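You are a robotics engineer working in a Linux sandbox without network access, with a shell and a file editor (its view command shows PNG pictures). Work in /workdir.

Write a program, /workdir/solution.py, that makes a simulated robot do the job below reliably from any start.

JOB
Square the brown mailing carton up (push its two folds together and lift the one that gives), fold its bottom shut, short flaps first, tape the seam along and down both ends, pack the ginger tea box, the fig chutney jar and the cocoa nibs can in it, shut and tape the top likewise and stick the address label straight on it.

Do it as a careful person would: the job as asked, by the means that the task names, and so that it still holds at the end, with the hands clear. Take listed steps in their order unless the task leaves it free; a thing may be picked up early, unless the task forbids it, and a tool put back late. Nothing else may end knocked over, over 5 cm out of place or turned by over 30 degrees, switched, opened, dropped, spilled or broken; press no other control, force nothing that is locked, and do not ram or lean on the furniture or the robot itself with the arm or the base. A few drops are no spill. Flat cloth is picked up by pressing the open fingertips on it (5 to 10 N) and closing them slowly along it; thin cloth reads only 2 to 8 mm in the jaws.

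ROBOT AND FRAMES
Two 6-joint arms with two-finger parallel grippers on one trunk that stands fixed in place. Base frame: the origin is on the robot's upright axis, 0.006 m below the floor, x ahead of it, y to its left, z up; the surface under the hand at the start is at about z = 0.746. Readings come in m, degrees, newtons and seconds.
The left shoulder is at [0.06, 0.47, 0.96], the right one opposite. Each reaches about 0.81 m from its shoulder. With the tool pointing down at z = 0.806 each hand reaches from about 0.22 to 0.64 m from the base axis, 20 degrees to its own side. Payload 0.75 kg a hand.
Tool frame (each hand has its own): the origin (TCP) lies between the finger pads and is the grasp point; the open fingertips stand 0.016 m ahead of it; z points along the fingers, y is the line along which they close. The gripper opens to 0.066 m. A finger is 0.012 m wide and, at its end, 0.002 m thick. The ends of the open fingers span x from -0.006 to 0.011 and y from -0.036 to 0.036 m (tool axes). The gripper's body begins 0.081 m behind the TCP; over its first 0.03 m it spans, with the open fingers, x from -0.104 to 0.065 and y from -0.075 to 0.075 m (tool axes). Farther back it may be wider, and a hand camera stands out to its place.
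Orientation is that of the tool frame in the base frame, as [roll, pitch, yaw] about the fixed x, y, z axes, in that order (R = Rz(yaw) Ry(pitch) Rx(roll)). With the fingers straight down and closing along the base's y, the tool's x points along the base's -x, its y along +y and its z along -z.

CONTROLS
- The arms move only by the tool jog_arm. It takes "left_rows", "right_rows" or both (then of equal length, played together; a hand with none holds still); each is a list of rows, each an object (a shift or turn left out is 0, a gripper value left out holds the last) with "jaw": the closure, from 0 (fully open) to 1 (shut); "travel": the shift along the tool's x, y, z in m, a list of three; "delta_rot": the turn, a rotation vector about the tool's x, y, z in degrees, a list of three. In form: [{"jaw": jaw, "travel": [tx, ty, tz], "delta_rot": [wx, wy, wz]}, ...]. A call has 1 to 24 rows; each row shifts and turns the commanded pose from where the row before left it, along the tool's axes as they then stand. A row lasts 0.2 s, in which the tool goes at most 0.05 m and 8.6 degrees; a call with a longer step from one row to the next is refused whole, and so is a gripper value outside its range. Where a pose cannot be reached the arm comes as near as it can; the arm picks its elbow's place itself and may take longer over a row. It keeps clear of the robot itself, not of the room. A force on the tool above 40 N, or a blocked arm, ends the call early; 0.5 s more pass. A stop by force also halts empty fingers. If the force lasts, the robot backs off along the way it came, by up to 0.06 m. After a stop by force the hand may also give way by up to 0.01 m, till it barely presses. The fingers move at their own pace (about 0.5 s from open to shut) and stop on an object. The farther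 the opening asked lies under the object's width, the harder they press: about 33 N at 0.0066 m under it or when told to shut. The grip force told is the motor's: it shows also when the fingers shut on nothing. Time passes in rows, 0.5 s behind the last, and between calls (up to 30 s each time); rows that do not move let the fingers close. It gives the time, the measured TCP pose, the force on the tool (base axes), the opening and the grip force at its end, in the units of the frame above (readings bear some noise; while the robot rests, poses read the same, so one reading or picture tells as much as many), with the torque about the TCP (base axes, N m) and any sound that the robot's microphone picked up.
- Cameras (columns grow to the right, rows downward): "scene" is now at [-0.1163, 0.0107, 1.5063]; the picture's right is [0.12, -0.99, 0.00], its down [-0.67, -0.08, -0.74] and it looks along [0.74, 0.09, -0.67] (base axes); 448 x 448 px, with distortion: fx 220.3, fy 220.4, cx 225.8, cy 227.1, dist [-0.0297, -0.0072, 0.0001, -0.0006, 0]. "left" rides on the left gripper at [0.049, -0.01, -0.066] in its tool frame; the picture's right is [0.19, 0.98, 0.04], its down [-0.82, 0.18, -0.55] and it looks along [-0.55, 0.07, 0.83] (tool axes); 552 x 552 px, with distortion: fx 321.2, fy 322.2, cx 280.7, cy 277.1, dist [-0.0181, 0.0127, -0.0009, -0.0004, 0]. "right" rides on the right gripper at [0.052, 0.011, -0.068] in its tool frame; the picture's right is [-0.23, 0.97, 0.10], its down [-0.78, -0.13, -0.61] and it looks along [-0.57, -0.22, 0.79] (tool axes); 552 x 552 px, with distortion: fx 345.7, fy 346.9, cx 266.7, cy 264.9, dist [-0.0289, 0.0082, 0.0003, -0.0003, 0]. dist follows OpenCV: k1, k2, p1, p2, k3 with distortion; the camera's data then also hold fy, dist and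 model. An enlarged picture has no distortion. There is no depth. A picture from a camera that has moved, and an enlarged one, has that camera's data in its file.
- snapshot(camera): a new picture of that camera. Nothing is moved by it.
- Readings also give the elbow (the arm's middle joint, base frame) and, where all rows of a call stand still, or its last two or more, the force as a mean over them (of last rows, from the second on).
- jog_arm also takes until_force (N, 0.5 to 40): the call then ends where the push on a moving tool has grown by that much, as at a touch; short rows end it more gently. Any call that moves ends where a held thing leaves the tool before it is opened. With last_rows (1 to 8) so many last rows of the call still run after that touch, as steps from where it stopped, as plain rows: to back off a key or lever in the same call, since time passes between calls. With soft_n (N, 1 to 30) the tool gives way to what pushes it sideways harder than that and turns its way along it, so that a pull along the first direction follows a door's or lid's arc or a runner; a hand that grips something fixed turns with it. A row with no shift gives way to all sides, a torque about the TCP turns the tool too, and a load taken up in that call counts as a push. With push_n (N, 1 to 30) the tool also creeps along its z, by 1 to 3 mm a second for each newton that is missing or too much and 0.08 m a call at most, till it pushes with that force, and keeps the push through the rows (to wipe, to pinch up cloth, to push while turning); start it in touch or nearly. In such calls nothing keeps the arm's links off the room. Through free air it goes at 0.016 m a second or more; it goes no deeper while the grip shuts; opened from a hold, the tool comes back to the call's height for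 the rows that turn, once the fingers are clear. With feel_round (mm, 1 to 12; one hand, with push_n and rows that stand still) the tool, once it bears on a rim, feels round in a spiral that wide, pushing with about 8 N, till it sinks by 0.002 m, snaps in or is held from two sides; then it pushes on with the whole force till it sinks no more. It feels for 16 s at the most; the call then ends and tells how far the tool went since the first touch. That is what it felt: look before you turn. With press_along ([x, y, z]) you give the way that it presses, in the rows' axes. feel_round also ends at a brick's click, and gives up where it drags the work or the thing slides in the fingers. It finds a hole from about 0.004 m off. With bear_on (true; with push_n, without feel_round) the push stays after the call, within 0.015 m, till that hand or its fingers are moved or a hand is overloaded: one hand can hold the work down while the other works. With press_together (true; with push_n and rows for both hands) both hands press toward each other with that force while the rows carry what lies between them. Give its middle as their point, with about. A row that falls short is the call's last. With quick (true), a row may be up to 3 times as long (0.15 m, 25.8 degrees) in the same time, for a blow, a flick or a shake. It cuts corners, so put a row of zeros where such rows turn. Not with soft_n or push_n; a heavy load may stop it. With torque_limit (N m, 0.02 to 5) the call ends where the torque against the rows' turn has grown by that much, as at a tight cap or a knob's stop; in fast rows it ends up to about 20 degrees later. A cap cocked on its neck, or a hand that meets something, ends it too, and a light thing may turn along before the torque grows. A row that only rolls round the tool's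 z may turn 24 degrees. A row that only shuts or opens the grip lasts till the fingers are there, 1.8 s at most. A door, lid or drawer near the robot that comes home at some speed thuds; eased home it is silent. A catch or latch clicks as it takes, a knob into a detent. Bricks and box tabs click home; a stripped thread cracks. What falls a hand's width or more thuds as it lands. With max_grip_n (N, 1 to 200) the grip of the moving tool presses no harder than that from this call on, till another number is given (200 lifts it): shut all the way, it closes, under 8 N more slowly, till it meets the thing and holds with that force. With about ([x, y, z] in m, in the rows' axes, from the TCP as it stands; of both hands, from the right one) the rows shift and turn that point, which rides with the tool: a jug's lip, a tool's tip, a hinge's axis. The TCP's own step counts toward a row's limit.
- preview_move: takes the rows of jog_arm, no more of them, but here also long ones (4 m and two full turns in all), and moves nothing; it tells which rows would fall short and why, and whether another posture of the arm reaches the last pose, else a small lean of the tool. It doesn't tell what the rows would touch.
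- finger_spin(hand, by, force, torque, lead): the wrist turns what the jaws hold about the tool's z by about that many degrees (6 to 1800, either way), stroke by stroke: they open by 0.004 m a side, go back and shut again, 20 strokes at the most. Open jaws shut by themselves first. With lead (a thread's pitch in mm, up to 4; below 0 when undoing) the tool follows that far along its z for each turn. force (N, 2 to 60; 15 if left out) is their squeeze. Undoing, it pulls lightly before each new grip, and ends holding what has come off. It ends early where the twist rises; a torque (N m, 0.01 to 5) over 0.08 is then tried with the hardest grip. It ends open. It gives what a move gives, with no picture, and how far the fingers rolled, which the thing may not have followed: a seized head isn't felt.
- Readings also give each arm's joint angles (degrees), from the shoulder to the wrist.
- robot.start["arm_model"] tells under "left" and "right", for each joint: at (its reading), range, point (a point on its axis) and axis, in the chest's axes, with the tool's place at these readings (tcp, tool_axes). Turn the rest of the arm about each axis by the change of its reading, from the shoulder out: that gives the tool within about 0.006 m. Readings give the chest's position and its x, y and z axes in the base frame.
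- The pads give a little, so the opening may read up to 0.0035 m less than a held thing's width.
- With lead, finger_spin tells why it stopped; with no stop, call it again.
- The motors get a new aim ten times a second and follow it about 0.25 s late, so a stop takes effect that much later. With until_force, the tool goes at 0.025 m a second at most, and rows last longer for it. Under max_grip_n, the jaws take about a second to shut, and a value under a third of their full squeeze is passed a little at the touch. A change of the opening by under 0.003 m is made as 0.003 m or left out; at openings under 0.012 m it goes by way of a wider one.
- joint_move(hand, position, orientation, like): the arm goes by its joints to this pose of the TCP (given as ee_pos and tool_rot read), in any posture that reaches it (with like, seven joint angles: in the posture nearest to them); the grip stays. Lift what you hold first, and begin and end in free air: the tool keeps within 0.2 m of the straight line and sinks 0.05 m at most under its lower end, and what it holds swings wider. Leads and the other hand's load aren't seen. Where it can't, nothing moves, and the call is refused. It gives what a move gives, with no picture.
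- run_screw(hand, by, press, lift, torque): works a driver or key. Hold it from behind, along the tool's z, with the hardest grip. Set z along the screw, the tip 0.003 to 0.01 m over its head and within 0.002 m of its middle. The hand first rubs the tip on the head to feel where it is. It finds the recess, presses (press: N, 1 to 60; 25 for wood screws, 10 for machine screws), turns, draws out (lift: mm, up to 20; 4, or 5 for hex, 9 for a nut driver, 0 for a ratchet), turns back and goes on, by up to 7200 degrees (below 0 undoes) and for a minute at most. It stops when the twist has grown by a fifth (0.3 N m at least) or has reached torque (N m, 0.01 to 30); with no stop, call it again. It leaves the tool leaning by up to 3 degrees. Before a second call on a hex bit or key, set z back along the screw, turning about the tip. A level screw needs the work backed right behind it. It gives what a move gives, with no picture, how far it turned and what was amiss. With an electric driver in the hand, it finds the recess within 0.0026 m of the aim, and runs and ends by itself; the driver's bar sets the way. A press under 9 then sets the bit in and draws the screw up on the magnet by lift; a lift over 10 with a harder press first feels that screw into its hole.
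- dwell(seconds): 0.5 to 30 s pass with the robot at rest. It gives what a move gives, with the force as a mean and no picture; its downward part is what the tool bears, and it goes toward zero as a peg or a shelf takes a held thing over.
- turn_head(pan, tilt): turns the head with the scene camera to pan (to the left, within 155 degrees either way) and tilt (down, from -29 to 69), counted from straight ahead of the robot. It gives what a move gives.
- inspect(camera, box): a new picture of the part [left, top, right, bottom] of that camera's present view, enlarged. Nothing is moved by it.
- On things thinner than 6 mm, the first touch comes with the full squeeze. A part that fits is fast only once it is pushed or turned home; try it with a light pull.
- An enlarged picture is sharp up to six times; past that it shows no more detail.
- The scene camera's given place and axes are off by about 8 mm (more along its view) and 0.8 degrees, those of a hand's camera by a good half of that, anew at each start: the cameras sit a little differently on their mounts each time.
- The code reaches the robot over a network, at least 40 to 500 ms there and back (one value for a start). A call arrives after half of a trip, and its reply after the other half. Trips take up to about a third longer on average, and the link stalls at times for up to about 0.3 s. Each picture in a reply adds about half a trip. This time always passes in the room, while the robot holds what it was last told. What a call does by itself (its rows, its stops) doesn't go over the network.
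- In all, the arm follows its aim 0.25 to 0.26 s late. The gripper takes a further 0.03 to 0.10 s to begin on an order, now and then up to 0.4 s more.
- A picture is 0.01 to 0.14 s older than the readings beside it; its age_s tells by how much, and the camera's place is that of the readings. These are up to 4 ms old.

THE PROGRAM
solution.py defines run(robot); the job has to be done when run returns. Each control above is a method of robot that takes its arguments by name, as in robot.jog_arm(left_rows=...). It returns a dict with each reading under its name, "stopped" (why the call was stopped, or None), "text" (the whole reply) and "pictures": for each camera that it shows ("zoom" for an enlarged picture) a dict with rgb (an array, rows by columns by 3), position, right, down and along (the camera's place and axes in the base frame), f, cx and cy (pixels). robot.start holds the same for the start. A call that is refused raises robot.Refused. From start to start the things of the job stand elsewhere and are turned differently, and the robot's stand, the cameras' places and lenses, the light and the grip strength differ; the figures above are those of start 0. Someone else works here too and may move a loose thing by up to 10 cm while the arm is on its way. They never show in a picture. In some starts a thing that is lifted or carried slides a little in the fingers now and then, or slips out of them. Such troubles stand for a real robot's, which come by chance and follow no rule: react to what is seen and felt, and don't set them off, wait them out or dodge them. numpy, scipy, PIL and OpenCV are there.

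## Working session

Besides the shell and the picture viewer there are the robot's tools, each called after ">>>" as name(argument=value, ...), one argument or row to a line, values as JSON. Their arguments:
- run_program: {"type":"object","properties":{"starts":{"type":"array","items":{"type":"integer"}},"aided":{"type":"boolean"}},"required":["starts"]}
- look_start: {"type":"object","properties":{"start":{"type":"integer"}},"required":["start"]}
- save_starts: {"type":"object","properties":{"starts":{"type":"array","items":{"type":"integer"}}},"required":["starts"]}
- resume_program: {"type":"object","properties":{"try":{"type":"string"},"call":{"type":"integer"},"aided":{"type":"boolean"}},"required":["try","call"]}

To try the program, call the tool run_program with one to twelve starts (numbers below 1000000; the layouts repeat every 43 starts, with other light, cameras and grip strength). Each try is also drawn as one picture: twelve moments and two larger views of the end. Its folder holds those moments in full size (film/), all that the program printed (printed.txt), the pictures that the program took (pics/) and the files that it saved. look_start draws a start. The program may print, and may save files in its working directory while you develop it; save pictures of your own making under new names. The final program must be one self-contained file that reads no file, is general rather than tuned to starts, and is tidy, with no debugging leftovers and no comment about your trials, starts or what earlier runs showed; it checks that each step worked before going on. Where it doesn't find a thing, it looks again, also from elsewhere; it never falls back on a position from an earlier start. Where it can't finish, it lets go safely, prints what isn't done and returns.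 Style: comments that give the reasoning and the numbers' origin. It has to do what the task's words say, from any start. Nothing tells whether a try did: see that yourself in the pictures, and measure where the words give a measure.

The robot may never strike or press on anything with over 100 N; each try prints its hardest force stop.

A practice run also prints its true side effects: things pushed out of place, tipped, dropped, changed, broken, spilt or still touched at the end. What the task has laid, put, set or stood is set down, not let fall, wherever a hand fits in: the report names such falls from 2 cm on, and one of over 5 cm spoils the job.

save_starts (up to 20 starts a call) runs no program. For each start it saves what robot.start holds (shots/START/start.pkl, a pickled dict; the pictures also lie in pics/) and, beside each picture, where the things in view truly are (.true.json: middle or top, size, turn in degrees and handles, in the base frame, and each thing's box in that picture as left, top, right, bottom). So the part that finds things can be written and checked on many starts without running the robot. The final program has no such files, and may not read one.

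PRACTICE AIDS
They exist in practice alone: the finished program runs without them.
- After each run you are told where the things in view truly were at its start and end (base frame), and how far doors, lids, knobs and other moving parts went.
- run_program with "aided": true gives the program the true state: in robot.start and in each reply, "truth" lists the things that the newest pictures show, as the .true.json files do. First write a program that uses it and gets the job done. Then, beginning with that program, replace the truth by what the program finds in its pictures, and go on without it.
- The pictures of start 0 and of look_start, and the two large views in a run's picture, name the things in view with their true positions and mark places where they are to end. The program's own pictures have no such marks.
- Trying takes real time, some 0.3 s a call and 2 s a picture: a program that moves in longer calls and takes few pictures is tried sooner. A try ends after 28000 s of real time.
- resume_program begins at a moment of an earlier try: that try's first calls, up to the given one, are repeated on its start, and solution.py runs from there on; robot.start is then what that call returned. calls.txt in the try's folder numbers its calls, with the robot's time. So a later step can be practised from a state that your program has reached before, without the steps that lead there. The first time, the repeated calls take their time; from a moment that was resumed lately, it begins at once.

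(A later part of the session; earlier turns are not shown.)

```bash
cd /workdir; ls src old; wc -l src/*; cat src/9_job.py
```

```text
old:
base.py
cal_ba.py
cal_match.py
calib_off.py
e1.py
e10.py
e11.py
e12.py
e13.py
e14.py
e15.py
e16.py
e17.py
e18.py
e19.py
e2.py
e20.py
e21.py
e22.py
e23.py
e24.py
e25.py
e26.py
e3.py
e4.py
e5.py
e6.py
e7.py
e8.py
e9.py
final_124.py
src_0700
src_0800
src_0900
src_1030
src_1230
src_124
src_127
src_1540
src_1700

src:
1_geometry.py
2_arms.py
3_pictures.py
4_things.py
5_calibration.py
6_scene.py
7_ways.py
8_plan.py
9_job.py
   144 src/1_geometry.py
   353 src/2_arms.py
   168 src/3_pictures.py
   227 src/4_things.py
   117 src/5_calibration.py
   242 src/6_scene.py
   307 src/7_ways.py
   192 src/8_plan.py
   658 src/9_job.py
  2408 total
# ----------------------------------------------------------------------------------- the job

class Job:
    """The steps. Each checks what it has done, and can be begun again after a Trouble."""

    def __init__(self, robot):
        self.rig = Rig(robot)
        self.scene = Scene(self.rig)
        self.left, self.right = self.rig.arms
        self.work = None        # the spot where the carton is to stand
        self.attempt = 0        # at the present step
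        self.gun_home = None    # where the tape gun belongs
        self.feeder_home = None
        self.grasp = SAGGED     # the hand's pose in the gun's frame
        self.notches = 0        # by how many the gun presses harder than planned
        self.sealed = None      # the rim whose seam has been taped last
        self.pinch = None       # how the hand holds the label
        self.way_back = None    # down to where the thing in the hand came from
        self.cramped = NOTHING, ()      # the room that an arm has lacked, and the things that it was to touch there

    def stages(self):
        return [('calibrate the arms', self.scene.take_bearings), ('find the things', self.scene.survey),
                ('square the carton up', self.square_up), ('stand it up', self.stand_up),
                ('fold the bottom shut', self.fold), ('tape the bottom', self.tape),
                ('lay the carton down', self.lay_down), ('set it upright', self.set_upright),
                *[(f'pack the {name}', self.pack) for name in PACKING],
                ('fold the top shut', self.fold), ('tape the top', self.tape),
                ('stick the label on', self.label), ('put the tape gun back', lambda: self.return_gun(self.gun_home))]

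    def persist(self, step, tries=5):
        outer = self.attempt
        for attempt in range(tries):
            try:
                self.attempt = attempt
                if self.work:
                    self.tidy()
                return step()
            except Trouble as trouble:
                if attempt == tries - 1:
                    raise
                print(f'Trying again, as {trouble}.')
                self.let_go()
            finally:
                self.attempt = outer

    def tidy(self):
        """Sees to goods that have toppled, and to loose things that have come to be in the way."""
        scene, (room, touched), self.cramped = self.scene, self.cramped, (NOTHING, ())
        for good in scene.goods:
            if good.upright:
                self.stand_again(good)
        moved = scene.goods_moved()
        self.clear(np.vstack([room, self.work.balls]), but=[
            *touched, *[thing for thing in (scene.gun, *scene.goods) if thing not in moved and not in_way(thing, room)]])

    def let_go(self):
        """Backs the hands off, puts what they hold back where it came from (except the label), and parks them."""
        for arm in self.rig.arms[::-1]:
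            with contextlib.suppress(Trouble):
                self.rig.go(arm, arm.pose, above(arm.pose @ Pose(-.02 * Z), .04), step=.01)
                arm.anchored = False
                for _ in range(5):
                    if arm.clearance(arm.q, self.scene.blocks())[0] < .01:
                        self.rig.go(arm, above(arm.aim @ Pose(-.008 * Z), .02), step=.01)
        for arm in self.rig.arms:
            for _ in range(3):
                with contextlib.suppress(Trouble):
                    if arm.weight and arm.width > .003:
                        self.put_down(arm, *self.way_back)
                    elif arm.weight:
                        arm.hold()
                    self.scene.park(arm)
                    break

    def enter(self, arm, ways, width=None, touched=(), enough=AMPLE):
        """Chooses one of the ways, which may touch the things `touched`, and goes to its start."""
        scene = self.scene
        choice = arm.choose(ways, BODY + scene.blocks(*touched), enough=enough, width=width)
        if choice.margin < -.004 - .002 * self.attempt:     # the balls round the arm are generous
            if choice.margin < -.006:
                free = arm.choose(ways, BODY + scene.blocks(*touched, scene.gun, *scene.goods), width=width)
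                self.cramped = swept_by(arm, free.path, width), touched
            raise Trouble(f'the {arm.side} hand has no room or no reach for its way')
        scene.travel(arm, choice.path[0], width)
        return choice.way

    def enter_carton(self, arm, ways, width=None, enough=AMPLE):
        return self.enter(arm, self.scene.carton.pose @ ways, width, [self.scene.carton], enough)

    def hover(self, arm, thing, ways):
        """Goes to the start of one of the ways (in a thing's frame) and has another look, as someone
        may have moved it or its neighbours meanwhile. Gives the way that it has chosen."""
        for slack in (.015, .02, .03, .03):     # the cameras may also just differ
            planned = thing.pose
            way = self.enter(arm, planned @ ways, WIDE, [thing], .01)
            self.scene.find(thing, arm)
            if not self.scene.goods_moved(thing) and apart(planned, thing.pose) < slack:
                if norm(arm.aim.p - way[0].p) > .001:       # it has made way for the scene camera
                    self.enter(arm, [way], WIDE, [thing])
                return planned.inverse() @ way
        raise Trouble(f'the {thing.name} does not stay in one place')

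    def pick(self, arm, good, grasps):
        for _ in range(2):      # it may still be moved while the hand comes down
            way = self.hover(arm, good, descents(grasps))
            self.rig.go(arm, good.pose @ way[1], step=.012)
            seen = self.scene.look(good, good.pose, arm=arm)
            if seen.quality > FAINT and apart(seen.pose, good.pose) < .015:
                break
        grasp, way, half = as_held(good, way[-1]), good.pose @ way, good.blocks()[0][1]
        self.rig.go(arm, way[-1], step=.012)
        self.grip(arm, good, good.seen.width, 12)
        balls = np.array([(x, 0, z, half[1]) for x in (half[1] - half[0], half[0] - half[1]) for z in (.02, .04)])
        arm.hold(carried(balls, grasp), 1)
        self.way_back = good, [way]
        self.rig.go(arm, *way[1::-1], step=.015)
        return grasp

    def grip(self, arm, thing, width, force):
        if arm.pose.p[2] > arm.aim.p[2] + .012:
            raise Trouble(f'a finger has come down on top of the {thing.name}')
        self.rig.jaws(arm, 0, force)
        if not .7 * width < arm.width < 1.2 * width:
            self.rig.jaws(arm, WIDE)
            raise Trouble(f'the jaws did not close on the {thing.name}')

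    def put_down(self, arm, thing, ways, gap=.03, into=None):
        """Sets what the hand holds down along one of the ways, with a light push so that it does
        not fall, opens by `gap` and comes back. Gives the hand's pose down there."""
        way = self.enter(arm, ways, touched=[thing, into], enough=.008)
        if into:
            self.make_sure()
        self.rig.go(arm, *way[1:-1], way[-1].shifted(ZERO, -Z * (1 + arm.weight)), step=.009)
        if arm.width < .01:
            raise Trouble(f'the {thing.name} has slipped out of the hand')
        self.rig.jaws(arm, arm.width + gap)
        arm.hold()
        self.rig.go(arm, above(way[-1], .02), *[pose for pose in way[::-1] if pose.p[2] > way[-1].p[2] + .05], step=.015)
        return way[-1]

    def feel_down(self, arm):
        """Lowers the hand in small steps till it follows no more: a picture tells a height only to 0.01 m."""
        for _ in range(14):
            height = arm.height
            self.rig.go(arm, above(arm.aim, -.0025))
            if arm.height > height - .001:
                break
        return arm.aim

    def draw_out(self, box):
        """Where the robot's plate leaves no room for a finger beside the box, slides it out with the
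        fingertips on its top. It goes mostly lengthwise, as it would tip across its width."""
        def room(move):
            points = points_in(box.blocks(box.pose.shifted(move)))
            return min(distance_to(BASE, points).min(), 6 * distance_to(blocks, points).min())

        for force in range(1, 7):
            if distance_to(BASE, box.pose @ lattice((0,), (-.068, .068), (.07,))).min() > 0:
                return
            blocks, inward = BODY + self.scene.blocks(box), -np.sign(box.pose.R[0, 1])
            ways = descents([touching((0, .008 * inward, box.seen.height + .012), tool(yaw, tilt))
                             for tilt in (0, 10, -10) for yaw in (90, -90)])
            arm = max(self.rig.arms, key=lambda arm: arm.choose(box.pose @ ways, blocks, width=WIDE).margin)
            self.scene.park(self.rig.other(arm))
            way, before = self.hover(arm, box, ways), box.pose
            move = max(lattice((-.065, .065), (-.035, 0, .035), (0,)) @ before.R.T, key=room)
            self.rig.go(arm, *before @ way[1:], step=.01)
            hand = self.feel_down(arm)
            self.rig.go(arm, hand.shifted(ZERO, -force * Z), hand.shifted(move, 2 * unit(move) - force * Z),
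                        hand.shifted(move), *[pose.shifted(move) for pose in before @ way[1::-1]], step=.008)
            box.seen.pose = before.shifted(move)
            self.scene.find(box, arm)
        raise Trouble(f'the {box.name} does not come away from the robot')

    def carrier(self, good, places, kinds=None):
        """The hand, and which of the `kinds` of grasps, that can best take an article to one of the
        places, the earlier in the list the better."""
        def ways(grasp):
            return descents([place @ grasp for place in places])

        blocks, plans = BODY + self.scene.blocks(good), [SimpleNamespace(margin=-1)]
        for arm, grasps in itertools.product(self.rig.arms, kinds or [goods_grasps(good, tilt) for tilt in (0, 18, 32)]):
            pick = arm.choose(good.pose @ descents(grasps), blocks, width=WIDE, enough=.01)
            if pick.margin > -.003 * self.attempt and places:
                options = ways(as_held(good, good.pose.inverse() @ pick.way[-1]))
                put = arm.choose(options, blocks, enough=.008, width=WIDE)
                plans.append(SimpleNamespace(margin=min(pick.margin, put.margin, .008) - 1e-5 * options.index(put.way),
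                                             arm=arm, grasps=grasps, ways=ways))
        return max(plans, key=lambda plan: plan.margin)

    def carry(self, good, plan):
        if plan.margin < -.015:
            raise Trouble(f'no hand can move the {good.name}')
        scene = self.scene
        scene.park(self.rig.other(plan.arm))
        grasp = self.pick(plan.arm, good, plan.grasps)
        place = self.put_down(plan.arm, good, plan.ways(grasp)) @ grasp.inverse()
        if place.R[2, 2] < .5:      # it has been stood up
            scene.replace(good, good.upright)
            good, place = good.upright, Pose((*(place @ grasp.p)[:2], scene.table))
        good.seen.pose = place
        scene.find(good, plan.arm)

    def stand_again(self, good):
        """Takes a toppled jar or can leaning one way, and stands it up by leaning the other way.
        If it lies the wrong way round for that, it is first laid crosswise between the arms."""
        def uprighting():
            on_foot = Pose((-good.seen.width / 2, 0, good.seen.height / 2), turn('y', 90))
            return self.carrier(good, [place @ on_foot for place in places],
                                [toppled_grasps(good, tilt, [180 * (tilt < 0)]) for tilt in (-40, -30, 50)])

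        places = places_for(self.scene, good, NOTHING, self.work.pose)
        if uprighting().margin < -.002:
            self.carry(good, self.carrier(good, [standing(place.p, yaw) for place in midway(places) for yaw in (90, -90)],
                                          [toppled_grasps(good, tilt) for tilt in (0, 20, -20, 40, -40)]))
        self.carry(good, uprighting())

    def bring(self, good, keep_clear=NOTHING, waiting=()):
        """Takes an article to a free place outside the balls `keep_clear`. If it is hemmed in, it has to wait
        till its nearest neighbour is gone; if neither hand reaches both places, it is set down between them."""
        def distance(other):
            return 1 if other in (good, *waiting) else norm(other.pose.p - good.pose.p)

        if good.turned:
            self.draw_out(good)
        places = places_for(self.scene, good, keep_clear, self.work.pose)
        plan, neighbour = self.carrier(good, places), min(self.scene.goods, key=distance)
        if plan.margin < .002 and distance(neighbour) < .12:
            self.bring(neighbour, np.vstack([keep_clear, (*good.pose.p, .09)]), (good, *waiting))
            return self.bring(good, keep_clear, waiting)
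        if plan.margin < -.002:
            self.carry(good, self.carrier(good, midway(places_for(self.scene, good, NOTHING, self.work.pose))))
            plan = self.carrier(good, places)
        self.carry(good, plan)

    def clear(self, balls, but=()):
        """Moves the loose things that are among the balls; a second round is for those that come there meanwhile."""
        scene = self.scene
        if in_way(scene.gun, balls) and scene.gun not in but:
            place = place_for_gun(scene, balls)
            self.take_gun()
            self.lay_gun(place)
        for good in 2 * sorted(scene.goods, key=lambda good: -good.pose.p[1]):
            if in_way(good, balls) and good not in but:
                if self.holds_gun():
                    self.lay_gun(place_for_gun(scene, np.vstack([self.work.balls, (*good.pose.p, .07)])))
                self.bring(good, balls)

    def drag(self, goal, force):
        """Slides the flat carton, with a hand near each fold. If the left one does not reach it
        yet, the right one tows it nearer, by 0.08 m at a time, as it cannot steer alone."""
        scene, here, end = self.scene, self.scene.carton.pose, goal
        path, blocks = sliding(here, goal), BODY + scene.blocks(scene.carton)
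        ways = {self.left: dragging(path, lattice([-.08], (0, -.04)), ((-90, 20), (-70, 35), (-70, 48), (-80, 58))),
                self.right: dragging(path, [(x, y) for y in (0, .04, .1) for x in (.17, .12)] + [(.06, .1)])}
        if self.left.choose(ways[self.left], blocks, width=0).margin < 0:
< truncated lines 320-432 >
...    before, after, angle = roll
        if self.attempt and angle and self.has_become(result):      # the trouble came only at the very end
            return
        if roll is STAND_UP and self.raised() < 78:     # so far off square, the fingertips would slide
            self.square_up()
        seen = scene.carton.seen
        lean = X * cos(seen.skew) * (before.p[2] if scene.carton.model is lying_carton else before.p[1])
        ways = rolling(seen.pose @ before.shifted(lean), result.pose @ after, angle)
        pairs = [*zip(*[self.enter(*choice, [scene.carton]) for choice in zip(rig.arms, ways, (WIDE, 0))])]
        self.make_sure()
        rig.both(pairs[1:2])
        rig.both(pairs[2:3], step=.005)
        rig.both(pairs[3:-3], step=.015)
        rig.both(pairs[-3:-1], step=.007)
        rig.both(pairs[-1:])
        self.expect(result)

    def stand_up(self):
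        self.roll(STAND_UP, self.standing(self.work.pose, BOTTOM_UP))

    def lay_down(self):
        self.roll(LAY_DOWN, self.lying(self.work.pose @ ON_ITS_SIDE, -WALL / 2))

    def set_upright(self):
        self.roll(SET_UPRIGHT, self.standing(self.work.pose, UPRIGHT))

    def settle(self, slack):
        """Slides the standing carton back to its spot if it has strayed, which also squares it."""
        seen = self.scene.carton.seen
        if apart(seen.pose, self.work.pose) > slack or abs(seen.skew - 90) > 6:
            result, axis = copy.deepcopy(self.scene.carton), Pose(Z * (seen.rim - .028))
            result.seen.pose = self.work.pose
            self.roll((axis, axis, 0), result)

    def see_flaps(self):
        scene = self.scene
        scene.carton = self.standing(scene.carton.pose, scene.carton.seen.rim, near=(-15, 90), far=(-15, 90))
        scene.find(scene.carton)
        return scene.carton.seen

    def fold_three(self, frame, rim):
        """Both short flaps at once, so that their pushes cancel. The right hand then wedges them
        down while the left one folds the near flap, which locks them."""
        rig, left, right = self.rig, self.left, self.right
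        folder, _ = (frame.R.T @ self.enter_carton(arm, ways, WIDE, .01)[0].R for arm, ways in zip(rig.arms, folding(rim)))
        self.make_sure()
        rig.both(zip(*frame @ [sweeping(short_flap, rim, -1, folder), sweeping(short_flap, rim, 1, WEDGE)]))
        rig.go(right, *frame @ [wedging(rim, -.001, (-2, 0, -1.5)), wedging(rim, .016, -2.5 * Z)], step=.004)
        off = short_flap(rim, -1, folder, 60, .02)
        rig.go(left, *frame @ [short_flap(rim, -1, folder, 80), off], step=.01)
        rig.go(left, *frame @ [off.shifted((-.04, 0, .06)), *sweeping(long_flap, rim, -1, folder)], width=0)
        rig.jaws(right, .04)
        rig.go(right, *frame @ [wedging(rim, -.095), wedging(rim, -.11).shifted(.06 * X)])
        rig.go(left, *frame @ closing(long_flap, rim, -1, folder)[::-1])

    def fold_far_flap(self, frame, rim):
        """It takes some 5 N, more than friction holds the carton with, so the right hand backs it."""
        rig, left, right = self.rig, self.left, self.right
        far, near = (self.enter_carton(*choice, .01) for choice in zip(rig.arms, folding(rim)[2:], (0, WIDE)))
        flap = long_flap, rim, 1, frame.R.T @ far[0].R
        rig.go(right, *near[1:])
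        rig.jaws(right, BACKING_JAWS, 12)
        rig.go(left, *frame @ (sweeping(*flap) + closing(*flap)[::-1]))
        rig.go(left, left.aim.shifted(frame.R @ (-.08, 0, .02)))
        rig.jaws(right, WIDE)
        rig.go(right, *near[::-1])
        with contextlib.suppress(Trouble):      # this only frees the view
            rig.go(right, near[0].shifted(frame.R @ (.13, .04, .06)))

    def fold(self):
        self.see_flaps()
        self.settle(.015)
        before = self.scene.carton.seen
        if before.near < 30:
            self.fold_three(before.pose, before.rim)
        self.fold_far_flap(before.pose, before.rim)
        # Once folded, the far flap is seen edge on and may be missed; it has given way if the carton has not.
        after = self.see_flaps()
        if after.near < 30 or after.far < 30 and apart(before.pose, after.pose) > .025:
            raise Trouble('the carton has slid away from under the fingers')

    def holds_gun(self):
        return self.right.weight and self.way_back[0] is self.scene.gun

    def take_gun(self):
        gun, right = self.scene.gun, self.right
        way = self.hover(right, gun, gun_ways())
        way, self.gun_home = gun.pose @ way, self.gun_home or gun.pose
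        self.rig.go(right, above(way[-1], .04), way[-1], step=.012)
        # Under the full grip it would stop somewhere short of sagging all the way.
        self.grip(right, gun, .022, 16)
        self.hold_gun(SAGGED)
        self.rig.go(right, *way[-2::-1], step=.012)
        self.rig.jaws(right, 0)

    def lay_gun(self, place):
        self.gauge_gun()
        if self.right.choose(laying(place, self.grasp), BODY).margin < -.003:     # right by the robot's plate
            place = place.shifted(.02 * X)
        self.put_down(self.right, self.scene.gun, laying(place, self.grasp), WIDE)
        self.scene.gun.seen.pose = place
        self.scene.find(self.scene.gun, self.right)

    def return_gun(self, place):
        gun = self.scene.gun
        if not self.holds_gun():
            self.scene.find(gun)
            if apart(gun.pose, place) < .035:
                return
            self.take_gun()
        self.lay_gun(place)
        if apart(gun.pose, place) > .035:
            raise Trouble('the tape gun is not back in its place')

    def hold_gun(self, grasp):
        self.grasp, self.way_back = grasp, (self.scene.gun, laying(self.scene.gun.pose, grasp))
        self.right.hold(carried(GUN_BALLS, grasp), 3.4, grasp.inverse() @ ROLL, grasp.inverse() @ ROLLER, .23)

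    def gauge_gun(self):
        """Measures how the gun sits in the jaws, holding it so that the camera looks across them."""
        scene, right = self.scene, self.right
        self.enter(right, [[standing((x, y, scene.table + z), yaw) @ Pose(R=turn('y', slope) @ turn('x', 90)) @ self.grasp]
                           for slope, yaw, z, y, x in lattice((112, 100), (-70, -85), (.3, .42), (-.5, -.42), (.4, .45))],
                   touched=[scene.gun])
        outline = Outline(held_gun, right.pose @ self.grasp.inverse() @ IN_JAWS, x=.03, y=.035, yaw=20, flex=6)
        seen = outline.fit([scene.zoom(outline.extent)])
        if seen.quality > .45:      # the hand hides much of it
            self.hold_gun(IN_JAWS @ seen.pose.inverse() @ right.pose)

    def roll_tape(self, run, sound='rip', anew=False):
        """Takes the gun through a run, and tells whether the tape was heard. It sticks only where the
        roller bears on it, with a rip every 20 mm or so. Failing that, presses a notch harder
        from here on: at the run's end, which lays the slack tape too, or all `anew`."""
        def harder(pose):
            more = self.notches * unit(pose.push)
            return pose.shifted(.0012 * more, pose.push + .4 * more)

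        for self.notches in range(self.notches, self.notches + 5):
            since = len(self.rig.sounds)
            self.rig.go(self.right, *map(harder, run), step=.005)
            if any(word in self.rig.sounds[since:] for word in (sound, 'snap')):
                return True
            run = run if anew else run[-1:]
        return False

    def lay_strip(self):
        """Tells whether the strip was heard to run in one piece up the right wall and along the seam."""
        rig, scene, left, right = self.rig, self.scene, self.left, self.right
        frame, rim = scene.carton.pose, scene.carton.seen.rim
        way = self.enter_carton(left, straddling(rim), WIDE)
        self.make_sure()
        rig.go(left, *way[1:], step=.008)
        # The tape takes only near the seam, and the gun may twist off it to either side.
        seam = frame @ Pose(Y * (0, .007, -.007)[self.attempt % 3])
        options = [taping(seam, rim, self.grasp, slope) for slope in (34, 36, 38, 40)]
        ways = [*map(joined, options)]
        runs = options[ways.index(self.enter(right, ways, touched=[scene.carton, scene.gun], enough=-.003))]
        rig.go(right, runs['near'][1], step=.012)
        self.notches = 0
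        begun = self.roll_tape(runs['right end'], anew=True) and self.roll_tape(runs['right edge'])
        rig.sounds = ''
        if not (begun and self.roll_tape(runs['right seam'])):
            raise Trouble('the tape does not stick')
        # The tape holds the flaps by now, so the left hand can get out of its path.
        rig.go(left, above(left.aim, .04).shifted(frame.R @ (-.04, 0, 0)))
        rig.go(left, *self.enter_carton(left, cornering(rim), 0, .006)[1:], step=.008)
        rig.ease(left)
        checks, heights = zip(*[(self.roll_tape([pose]), right.height) for pose in runs['left seam']])
        # The roller drops by 15 mm or more as it leaves the top.
        for pose in runs['left edge']:
            if right.height > heights[-2] - .009:
                rig.go(right, pose, step=.005)
        whole = all(checks) and 'snap' not in rig.sounds
        # This way round the gun has up to 10 degrees of play in the jaws. The hand takes that up
        # by turning, till the roller is felt to bear; less will do where the tape is heard.
        play = 0
        for pose, firm in zip(runs['left end'], (2.4, 3.6, 3.6)):
            rig.sounds = ''
            for play in np.arange(play, 12, 1.5):
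                rig.go(right, Pose(pose.p, pose.R @ turn('z', -play), pose.push), step=.005)
                if right.felt(frame.R @ X) > (1.2 if rig.sounds else firm):
                    break
        if not rig.sounds.endswith('snap'):
            self.roll_tape(runs['cut'], 'snap')
        rig.go(right, *runs['away'], step=.012)
        rig.go(left, above(left.aim, .05))
        return whole

    def tape(self):
        def reach(frame):
            return self.right.choose([joined(taping(frame, rim, self.grasp))], BODY).margin

        scene, rim = self.scene, self.see_flaps().rim
        if self.attempt in (1, 2) and reach(self.work.pose) < -.004:     # the gun sat farther out in the jaws than planned
            self.work.pose @= Pose(X * .008)
        self.settle(.025 if reach(scene.carton.pose) > 0 else .005)
        self.take_gun()
        self.gauge_gun()
        if self.grasp.p[2] > SAGGED.p[2] + .012:
            raise Trouble('the gun has slid out to the fingertips')
        if self.lay_strip():
            self.sealed = rim
        scene.carton = Thing('carton', taped_carton, taped_room, scene.carton.pose, 20, rim=(rim, rim), skew=(82, 98))
        self.persist(functools.partial(self.return_gun, scene.gun.pose if scene.goods else self.gun_home))
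        scene.park(self.left)
        scene.find(scene.carton)
        # A further strip adds to the ones before; it is not worth it for the last few millimetres.
        if self.sealed != rim or scene.taped_down() < .046 - .004 * self.attempt:
            raise Trouble('the tape does not run along the seam and down both ends')

    def pack(self):
        scene, right = self.scene, self.right
        good = scene.goods[0]
        self.settle(.035)
        if good.turned:
            self.draw_out(good)
        grasps = packing_grasps(good)
        if right.choose(good.pose @ descents(grasps), BODY + scene.blocks(good), width=WIDE).margin < .002:
            self.bring(good)
        scene.park(self.left)
        grasp = self.pick(right, good, grasps)
        self.put_down(right, good, scene.carton.pose @ packing(good.name, grasp), .008, scene.carton)
        scene.goods.remove(good)
        scene.find(scene.carton)

    def take_label(self):
        rig, scene, left = self.rig, self.scene, self.left
        carton, feeder = scene.carton, scene.feeder

        def margin(choice):
            spot, pinch = choice
            others = BODY + scene.blocks(carton, feeder)
            # The hand comes down past the carton's left end, and the lightest touch would shift it.
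            take = left.choose(feeder.pose @ peeling(pinch), others + carton.blocks(spot @ Pose(X * -.008)), width=LABEL_JAWS)
            put = left.choose(spot @ [labelling(pinch)], others + feeder.blocks(), width=0)
            return min(.008, take.margin, put.margin) - .003 * (spot is not carton.pose)

        scene.park(left)
        if self.work.feeder is not self.feeder_home:    # back, but a little short, as the carton stands close by
            self.persist(lambda: self.shove_feeder(self.feeder_home @ Pose(X * -.015)))
        scene.find(feeder)
        aside = [carton.pose @ Pose(shift) for shift in lattice((.012, .025), (0, -.02), (0,)) if self.attempt % 2 == 0]
        spot, self.pinch = max(itertools.product([carton.pose, *aside], PINCHES), key=margin)
        if spot in aside:
            self.work.pose = spot
            self.settle(0)
        way = self.enter(left, feeder.pose @ peeling(self.pinch), LABEL_JAWS, [feeder], .004)
        rig.go(left, *way[1:3], step=.006)
        rig.jaws(left, 0)
        rig.go(left, *way[3:], step=.005)
        left.hold(LABEL_BALLS)

    def label(self):
        rig, scene, left, right = self.rig, self.scene, self.left, self.right
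        if not len(left.load):
            self.take_label()
        way, frame = self.enter_carton(left, [labelling(self.pinch)]), scene.carton.pose
        if scene.look(scene.feeder, scene.feeder.pose).quality > SURE:      # its outline includes the label
            left.hold()
            raise Trouble('the label has stayed on the feeder')
        self.enter_carton(right, [[dabbing(.11, .09), dabbing(-.05)]], .045)
        self.make_sure()
        rig.go(left, *way[1:4], step=.004)
        rig.go(right, *frame @ [dabbing(.01, .03), dabbing(.01, .01), dabbing(.01)], step=.008)
        rig.go(left, above(way[3], .005), width=.014)
        left.hold()
        rig.go(left, *way[4:], step=.006)
        # Stroking would take the light carton along, so the label is dabbed down.
        rig.go(right, *frame @ [dabbing(x, height) for x in (.01, .03, .048, -.01, -.03, -.048) for height in (.01, 0, .01)],
               step=.008)
        for arm in (right, left):
            scene.park(arm)
        scene.find(scene.carton)
        place = scene.carton.pose @ LABEL_PLACE
        seen = scene.look(Thing('label', label, None, place, 20), place, .03, 20)
        if seen.quality < SURE or abs(seen.pose.yaw - scene.carton.pose.yaw) > 6:
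            raise Trouble('the label is not to be seen straight on the carton')


def run(robot):
    job = Job(robot)
    stages = job.stages()
    try:
        while stages:
            job.persist(stages[0][1])
            del stages[0]
        print('The carton is packed, taped and labelled.')
    except Trouble as trouble:
        job.let_go()
        print(f'Stopped, as {trouble}. Not done: {", ".join(name for name, _ in stages)}.')
```

```bash
cd /workdir; cat src/8_plan.py; cat tools/mk.sh; cat tools/x.sh
```

```text
# -------------------------------------------------------------------- choosing where to work

def points_in(blocks):
    return np.vstack([pose @ lattice(*[np.linspace(-h, h, 2 + int(h / .017)) for h in half])
                      for pose, half in blocks])


def gap_to(blocks, balls):
    return (distance_to(blocks, balls[:, :3]) - balls[:, 3]).min(initial=1)


def swept_by(arm, path, *bulk):
    middles, radii = arm.balls(path, *bulk)
    return np.vstack([np.column_stack([posture, radii]) for posture in middles])


def in_way(thing, balls):
    return gap_to(thing.blocks(), balls) < .008


def apart(a, b):
    """How far two places are from each other; a turn counts like the way of the carton's end."""
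    return norm(a.p - b.p) + END * np.radians(abs(wrapped(a.yaw - b.yaw)))


def best_spot(scene, spots, cost, foot, shapes, needs, enough, later=()):
    """The spot for the carton with the most room and reach to spare, less its cost.

    Given in the spot's frame, the points `foot` should be on the table and the blocks `shapes`
    have to be free; each of `needs` is an arm, the ways of which it has to manage one, its jaws'
    width and its load. Loose things in the way only count against a spot, as they can be moved,
    and not at all for the needs that come `later`, when they are gone.
    Gives the pose, its margin, and the balls that carton and arms take up near the table till then.
    """
    loose = {scene.gun: .006, **{good: .0015 for good in scene.goods}}
    fixed, body = scene.blocks(scene.carton, *loose), points_in(shapes)
    best = SimpleNamespace(score=-1, margin=-1)
    for spot in sorted(spots, key=cost):
        least, points = max(best.score + cost(spot), -.005), spot @ body
        if least >= enough:
            break
        # The table goes on for 0.02 m beyond what is known of it, and at a pinch the carton may jut out a little.
        margin = min(enough, ramp(scene.on_table(spot @ foot), (-.05, -.01, .01), (-.005, .004, AMPLE)),
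                     distance_to(fixed, points).min() + .01, distance_to(BODY, points[body[:, 2] > .02]).min(initial=1))
        balls = [np.column_stack([points, np.zeros(len(points))])]
        for arm, ways, width, load in [*needs, *later]:
            if margin > least:
                choice = arm.choose(spot @ ways, BODY + fixed, enough=enough, width=width, load=load)
                margin = min(margin, choice.margin)
                balls.append(swept_by(arm, choice.path, width, load))
        if margin > least:
            balls = np.vstack(balls[:1 + len(needs)])
            balls = balls[balls[:, 2] - balls[:, 3] < scene.table + .11]
            score = margin - cost(spot) - sum(bother for thing, bother in loose.items() if in_way(thing, balls))
            if score > best.score:
                best = SimpleNamespace(pose=spot, score=score, margin=margin, balls=balls)
    if best.margin < -.005:
        raise Trouble('there is no spot with room enough to work on the carton')
    return best


def rolling_needs(arms, start, roll, end, part=slice(None)):
    return [(arm, [way[part] for way in ways], width, NOTHING)
            for arm, ways, width in zip(arms, rolling(start @ roll[0], end @ roll[1], roll[2]), (WIDE, 0))]


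def working_spot(scene):
    """Where the standing carton is folded, taped, turned over, packed and labelled. The tape gun
    leaves the least choice: it needs the seam some 0.17 m to the left of the right shoulder."""
    def shutting(rim):
        return [(right, [joined(taping(Pose(), rim, SAGGED))], .022, carried(GUN_BALLS, SAGGED)),
                (left, cornering(rim), 0, NOTHING), (left, straddling(rim), WIDE, NOTHING),
                *[(arm, ways, WIDE, NOTHING) for arm, ways in zip(arms * 2, folding(rim))]]

    left, right = arms = scene.rig.arms
    needs = shutting(BOTTOM_UP) + rolling_needs(arms, Pose(), STAND_UP, Pose(), slice(-5, None))
    needs += rolling_needs(arms, Pose(), LAY_DOWN, ON_ITS_SIDE) + rolling_needs(arms, ON_ITS_SIDE, SET_UPRIGHT, Pose())
    needs += [(right, packing(good.name, packing_grasps(good)[0]), WIDE, NOTHING) for good in scene.goods]
    later = shutting(UPRIGHT) + [(left, [labelling(PINCHES[0])], 0, NOTHING)]
    spots = [standing((x, y, scene.table), yaw) for x, y, yaw in
             lattice(np.arange(.305, .47, .015), np.arange(-.29, -.12, .0075), range(-88, -62, 2))]
    # The gun may be laid aside for a time, but in the end it needs its own place again.
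    right_end = lattice((END,), (-SIDE, 0, SIDE), (.03,))
    spots = [spot for spot in spots if distance_to(scene.gun.blocks(), spot @ right_end).min() > .03]
    peels = [swept_by(left, left.choose([scene.feeder.pose @ way], BODY).path, 0, NOTHING)
             for pinch in PINCHES for way in peeling(pinch)]

    @functools.cache
    def crowding(spot):
        """By how much the carton would be in the way of the hand that takes the label."""
        carton = [block(spot, (-END, -SIDE, 0), (END, SIDE, UPRIGHT + 2 * CARD))]
        return max(0, .006 - max(gap_to(carton, balls) for balls in peels))

    return best_spot(scene, spots, crowding, lattice((-END, END), (-SIDE, SIDE), (0,)),
                     [block(Pose(), (-END, -SIDE - .02, 0), (END, TUBE - .015, .18))], needs, AMPLE, later)


def sliding(here, goal):
    """The flat carton's path. It turns late, as it may start out close along something."""
    shares = vec(0, .1, .4, .7, .87, 1)
    return [Pose(along.p, turned.R) for along, turned in zip(here.toward(goal, shares), here.toward(goal, shares ** 3))]


def dragging(path, points, hands=((0, 0), (90, 0), (-90, 0), (-90, 20))):
    """Ways to press on one of the points of the flat carton and take it along a path.
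    It is 0.008 m thick at its left fold, and 0.012 m from its first crease on."""
    ways = [[touching(spot @ (x, y, ramp(x, (-.08, .04), (.008, .012))), tool(*hand), HEEL, -6 * Z) for spot in path]
            for x, y in points for hand in hands]
    return [[above(way[0], .09), *way, above(way[-1], .09)] for way in ways]


def opening_spot(scene, bother):
    """Where the flat carton can be squared up, and then be taken between the hands: where it is,
    unless it can slide straight to a spot that is better by more than `bother`."""
    here, flat, arms = scene.carton.pose, flat_room(None), scene.rig.arms
    fixed, body = scene.feeder.blocks() + scene.leaflet.blocks(), points_in(flat)

    def swept(spot):
        return np.vstack([pose @ body for pose in sliding(here, spot)[1:]])

    def cost(spot):
        # A tightly folded arm is so stiff that its hand jams on the table.
        span = norm(spot @ raising(FLAT)[1] @ (-HAND * Z) - arms[1].shoulder.p)
        return .4 * max(0, .28 - span) + (0 if spot is here else bother + .03 * apart(spot, here))

    least = min(.006, distance_to(fixed, here @ body).min() - .001)
    spots = [standing(here.p + (x, y, 0), yaw)
             for x, y, yaw in lattice(np.arange(-.12, .1, .01), np.arange(-.09, .22, .015), range(-104, -75, 7))]
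    spots = [here] + [spot for spot in spots if distance_to(fixed, swept(spot)).min() > least]
    needs = [(arm, [way], WIDE, NOTHING) for arm, way in zip(arms, opening())]
    needs += rolling_needs(arms, Pose(X * .015), STAND_UP, Pose(), slice(4))
    best = best_spot(scene, spots, cost, lattice((-END, END + .05), (-.06, .06), (0,)),
                     flat + [block(Pose(), (-END - .06, -TUBE, .05), (END + WIDTH, TUBE, WIDTH))], needs, .013)
    best.balls = np.vstack([best.balls, np.pad(swept(best.pose), ((0, 0), (0, 1)))])
    return best


def plan_work(scene):
    """The working spot, and where the feeder is to stand meanwhile: aside, if there is no room otherwise."""
    trial, home, plans = copy.copy(scene), scene.feeder.pose, []
    trial.feeder = copy.deepcopy(scene.feeder)
    for place in [home, home @ Pose(X * -.085), home @ Pose(X * -.17)]:
        trial.feeder.seen.pose = place
        if all(margin < -.002 for margin, _ in plans) and (place is home or scene.on_table([place.p]) > .03):
            with contextlib.suppress(Trouble):
                start, work = opening_spot(trial, .005), working_spot(trial)
                plans.append((min(start.margin, work.margin), SimpleNamespace(**vars(work), feeder=place)))
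    if not plans:
        raise Trouble('there is no room on the table to work on the carton')
    return max(plans, key=lambda plan: plan[0])[1]


def places_for(scene, good, keep_clear, work):
    """Free places for an article: outside the balls `keep_clear` and the tape gun's way, and a finger's
    room from the loose things. Those come first from which the right hand can pack it into a carton at `work`."""
    right, others = scene.rig.right, scene.blocks(good)
    fetch = right.choose(scene.gun.pose @ gun_ways(), BODY, enough=.01, width=WIDE)
    keep_clear = np.vstack([keep_clear, swept_by(right, fetch.path, WIDE, carried(GUN_BALLS, SAGGED))])
    loose = [part for other in (scene.gun, *scene.goods) if other is not good for part in other.blocks()]
    carton = [block(work, (-END, -SIDE, 0), (END, SIDE, UPRIGHT + FLAP))]
    radius = norm(good.blocks()[0][1][:2]) if good.turned else good.seen.width / 2
    ranked = []
    for point in lattice(np.arange(.24, .66, .02), np.arange(-.8, .4, .02), (scene.table,)):
        column = point + np.outer((0, .03, .06), Z)
        place = standing(point, atan2(*(point - right.shoulder.p)[1::-1]))
        if (scene.on_table([point]) > .03 and distance_to(BODY + others, column).min() > radius + .02
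                and distance_to(loose, column).min() > radius + .04 and gap_to(good.blocks(place), keep_clear) > .02):
            far = norm(point - right.shoulder.p)
            margin = -1 if far > .72 else right.choose(place @ descents(packing_grasps(good)), width=WIDE, load=NOTHING,
                                                       blocks=BODY + carton + scene.blocks(good, scene.carton)).margin
            ranked.append((.001 * far - np.clip(margin, .003, .015), place))
    ranked.sort(key=lambda entry: entry[0])
    return [place @ standing(ZERO, yaw) for _, place in ranked for yaw in range(0, 360, 180 if good.turned else 60)]


def midway(places):
    """Those first that both hands reach best."""
    return sorted(places, key=lambda place: norm(place.p[:2] - (.34, 0)))


def place_for_gun(scene, keep_clear):
    """The nearest free place for the tape gun, outside the balls `keep_clear`."""
    gun, others = scene.gun, BODY + scene.blocks(scene.gun)
    body, foot = points_in(gun_room(None)), np.array([ROLL, ROLLER, HANDLE])
    places = [standing(gun.pose.p + (x, y, 0), gun.pose.yaw + yaw)
              for x, y, yaw in lattice(np.arange(-.2, .21, .025), np.arange(-.25, .11, .025), range(-180, 180, 20))]
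    for place in sorted(places, key=lambda place: apart(place, gun.pose)):
        if (scene.on_table(place @ foot) > .005 and distance_to(others, place @ body).min() > .02
                and gap_to(gun.blocks(place), keep_clear) > .018
                and scene.rig.right.choose(place @ gun_ways(), others, width=WIDE).margin > .008):
            return place
    raise Trouble('there is no free place for the tape gun')
#!/bin/bash
# mk.sh [dev script] [checkpoint]: builds solution.py; without arguments the final program
cd /workdir; python3 - "$@" <<'P'
import sys,glob,base64,zlib
s='\n\n'.join(open(f).read().strip('\n')+'\n' for f in sorted(glob.glob('src/*.py')))
if len(sys.argv)>1:
    s+=open('dev/dev.py').read()
    if len(sys.argv)>2: s+="\nSTATE=%r\n"%base64.b64encode(zlib.compress(open(sys.argv[2],'rb').read())).decode()
    s+=open(sys.argv[1]).read()
open('solution.py','w').write(s)
P
python3 -m py_compile solution.py
tools/names.py
#!/bin/bash
# x.sh checkpoint [LAST] < extra code: dev build with extra code, and a dry run
cd /workdir; (cat dev/go.py; echo "LAST = ${2:-99}"; cat) > /tmp/x.py; tools/mk.sh /tmp/x.py $1; OMP_NUM_THREADS=1 tools/dry.py 16 | tail -${3:-3}
```

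```bash
cd /workdir; sed -n 228,375p src/9_job.py
```

```text
        if plan.margin < .002 and distance(neighbour) < .12:
            self.bring(neighbour, np.vstack([keep_clear, (*good.pose.p, .09)]), (good, *waiting))
            return self.bring(good, keep_clear, waiting)
        if plan.margin < -.002:
            self.carry(good, self.carrier(good, midway(places_for(self.scene, good, NOTHING, self.work.pose))))
            plan = self.carrier(good, places)
        self.carry(good, plan)

    def clear(self, balls, but=()):
        """Moves the loose things that are among the balls; a second round is for those that come there meanwhile."""
        scene = self.scene
        if in_way(scene.gun, balls) and scene.gun not in but:
            place = place_for_gun(scene, balls)
            self.take_gun()
            self.lay_gun(place)
        for good in 2 * sorted(scene.goods, key=lambda good: -good.pose.p[1]):
            if in_way(good, balls) and good not in but:
                if self.holds_gun():
                    self.lay_gun(place_for_gun(scene, np.vstack([self.work.balls, (*good.pose.p, .07)])))
                self.bring(good, balls)

    def drag(self, goal, force):
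        """Slides the flat carton, with a hand near each fold. If the left one does not reach it
        yet, the right one tows it nearer, by 0.08 m at a time, as it cannot steer alone."""
        scene, here, end = self.scene, self.scene.carton.pose, goal
        path, blocks = sliding(here, goal), BODY + scene.blocks(scene.carton)
        ways = {self.left: dragging(path, lattice([-.08], (0, -.04)), ((-90, 20), (-70, 35), (-70, 48), (-80, 58))),
                self.right: dragging(path, [(x, y) for y in (0, .04, .1) for x in (.17, .12)] + [(.06, .1)])}
        if self.left.choose(ways[self.left], blocks, width=0).margin < 0:
            move = goal @ (-.06 * X) - here @ (-.06 * X)
            end = here.shifted(unit(move) * min(.08, norm(move)))
            ways = {self.right: dragging(sliding(here, end), lattice((-.06, 0, SIDE), [0]))}
            scene.park(self.left)
        ways = {arm: self.enter(arm, options, 0, [scene.carton], .008) for arm, options in ways.items()}
        if not scene.moved(scene.carton, .012) and not scene.goods_moved():
            self.rig.trace({arm: [above(way[1], .015), way[1]] for arm, way in ways.items()}, .012)
            pull = 3 * unit(end.p - here.p) - force * Z
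            self.rig.trace({arm: [pose.shifted(ZERO, pull) for pose in way[2:-1]] + way[-2:]
                            for arm, way in ways.items()}, .012)
            scene.carton.seen.pose = end
        if self.left not in ways:
            scene.park(self.right)
        scene.find(scene.carton)

    def shove_feeder(self, goal):
        """It is so heavy that the robot's force limit may end a push early."""
        scene, feeder = self.scene, self.scene.feeder
        for _ in range(4):
            scene.find(feeder)
            distance = (feeder.pose.inverse() @ goal.p)[0]
            if abs(distance) < .02:
                return
            arm = self.left if distance > 0 else self.right
            choice = arm.choose(feeder.pose @ shoving(distance), BODY + scene.blocks(feeder, *scene.goods), width=WIDE)
            path = [(*pose.p, .11) for pose in feeder.pose.toward(goal, (.5, 1))]
            self.clear(np.vstack([swept_by(arm, choice.path, WIDE), path, self.work.balls]))
            scene.park(self.rig.other(arm))
            self.rig.go(arm, *self.enter(arm, [choice.way], WIDE, [feeder])[1:], step=.004)
            scene.park(arm)
            feeder.seen.pose @= Pose(X * distance)
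        raise Trouble('the label feeder does not slide')

    def make_sure(self):
        """A look at the carton when the hands have come. They hide much of it, so small differences mean nothing."""
        if self.scene.moved(self.scene.carton, .03):
            raise Trouble('the carton has been moved')

    def raised(self):
        return getattr(self.scene.carton.seen, 'skew', FLAT)

    def make_room(self):
        """Clears the way and slides the flat carton till it can be opened. Ends with the hands
        over its folds, and gives their ways."""
        scene = self.scene
        if not self.work:
            self.feeder_home, self.work = scene.feeder.pose, plan_work(scene)
        if self.work.feeder is not self.feeder_home:
            self.persist(lambda: self.shove_feeder(self.work.feeder))
        for count in range(9):
            # Once it is partly raised, sliding would press it flat again.
            spot = opening_spot(scene, .005 + .002 * count + .0005 * (self.raised() - FLAT))
            self.clear(np.vstack([spot.balls, self.work.balls]))
            if spot.pose is not scene.carton.pose:
                self.drag(spot.pose, min(7 + count, 11))
                continue
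            ways = [self.enter_carton(arm, [way], WIDE) for arm, way in zip(self.rig.arms, opening())]
            if not scene.moved(scene.carton, .012) and not scene.goods_moved():
                return ways
        raise Trouble('the carton does not come to where it can be opened')

    def has_become(self, state):
        """Whether the carton has come into a new state. Away from where the hands have left it,
        other edges may mimic that state, so there the old one has to fit worse."""
        scene, old = self.scene, self.scene.carton
        seen = scene.sight(state)
        if seen.quality > SURE and apart(seen.pose, state.pose) < .04:
            scene.carton, state.seen = state, seen
            return True
        if state.model is old.model or scene.sight(old).quality < max(seen.quality, FAINT):
            scene.carton, state.seen = state, seen if seen.quality > SURE else state.seen
        try:
            scene.find(scene.carton)
        except Trouble:
            scene.carton = old
            raise
        return scene.carton is state

    def expect(self, state):
        if not self.has_become(state):
            raise Trouble('the carton has stayed as it was')

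    def lying(self, pose, near):
        return Thing('carton', lying_carton, lying_room, pose, 20, skew=(30, 105), near=(near, near))

    def standing(self, pose, rim, **folds):
        folds = folds or dict.fromkeys(('left', 'right', 'near', 'far'), (-15, 15))
        return Thing('carton', standing_carton, standing_room, pose, 20, rim=(rim, rim), skew=(72, 102), **folds)

    def square_up(self):
        rig, scene = self.rig, self.scene
        scene.find(scene.carton)
        ways = self.make_room()
        frame, hands = scene.carton.pose, functools.partial(raising, tilt=(33, 25, 40)[self.attempt % 3])
        start = max(FLAT, self.raised() - 1.5)
        scene.carton.sizes['skew'] = FLAT, 95     # should it slip, it stays partly raised
        rig.both(frame @ [[above(pose, .03) for pose in hands(start, gap=.01)], hands(start, gap=.008)], step=.01)
        # The left hand gives way a little, so that its joints' friction helps it to hold.
        touch, frame = frame @ Pose(X * .004), frame @ Pose(X * -.002)
        rig.both([touch @ hands(start, 3), frame @ hands(start, SQUEEZE)], step=.003)
        rig.both(frame @ [hands(angle, SQUEEZE) for angle in (2.3, 3, 4, 5, 6, 8, *np.linspace(10, 102.5, 38)) if angle > start])
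        rig.go(self.left, *ways[0][-2:])
        # Card springs back by some 45 degrees, so it is bent past square by as much.
        rig.go(self.right, *[frame @ hands(angle, SQUEEZE)[1] for angle in np.linspace(105, 134, 12)])
        rig.call('dwell', seconds=4)
        back = [frame @ hands(angle)[1].shifted(X * WIDTH * (cos(125) - cos(134))) for angle in range(125, 80, -5)]
        rig.go(self.right, *back, back[-1].shifted(frame.R @ (.05, 0, .06)))
        self.expect(self.lying(frame @ Pose(X * .015), -TUBE))

    def roll(self, roll, result):
        """Takes the carton between the hands, rolls it over and sets it down as the Thing `result`."""
        rig, scene = self.rig, self.scene
        before, after, angle = roll
        if self.attempt and angle and self.has_become(result):      # the trouble came only at the very end
            return
        if roll is STAND_UP and self.raised() < 78:     # so far off square, the fingertips would slide
            self.square_up()
        seen = scene.carton.seen
        lean = X * cos(seen.skew) * (before.p[2] if scene.carton.model is lying_carton else before.p[1])
```

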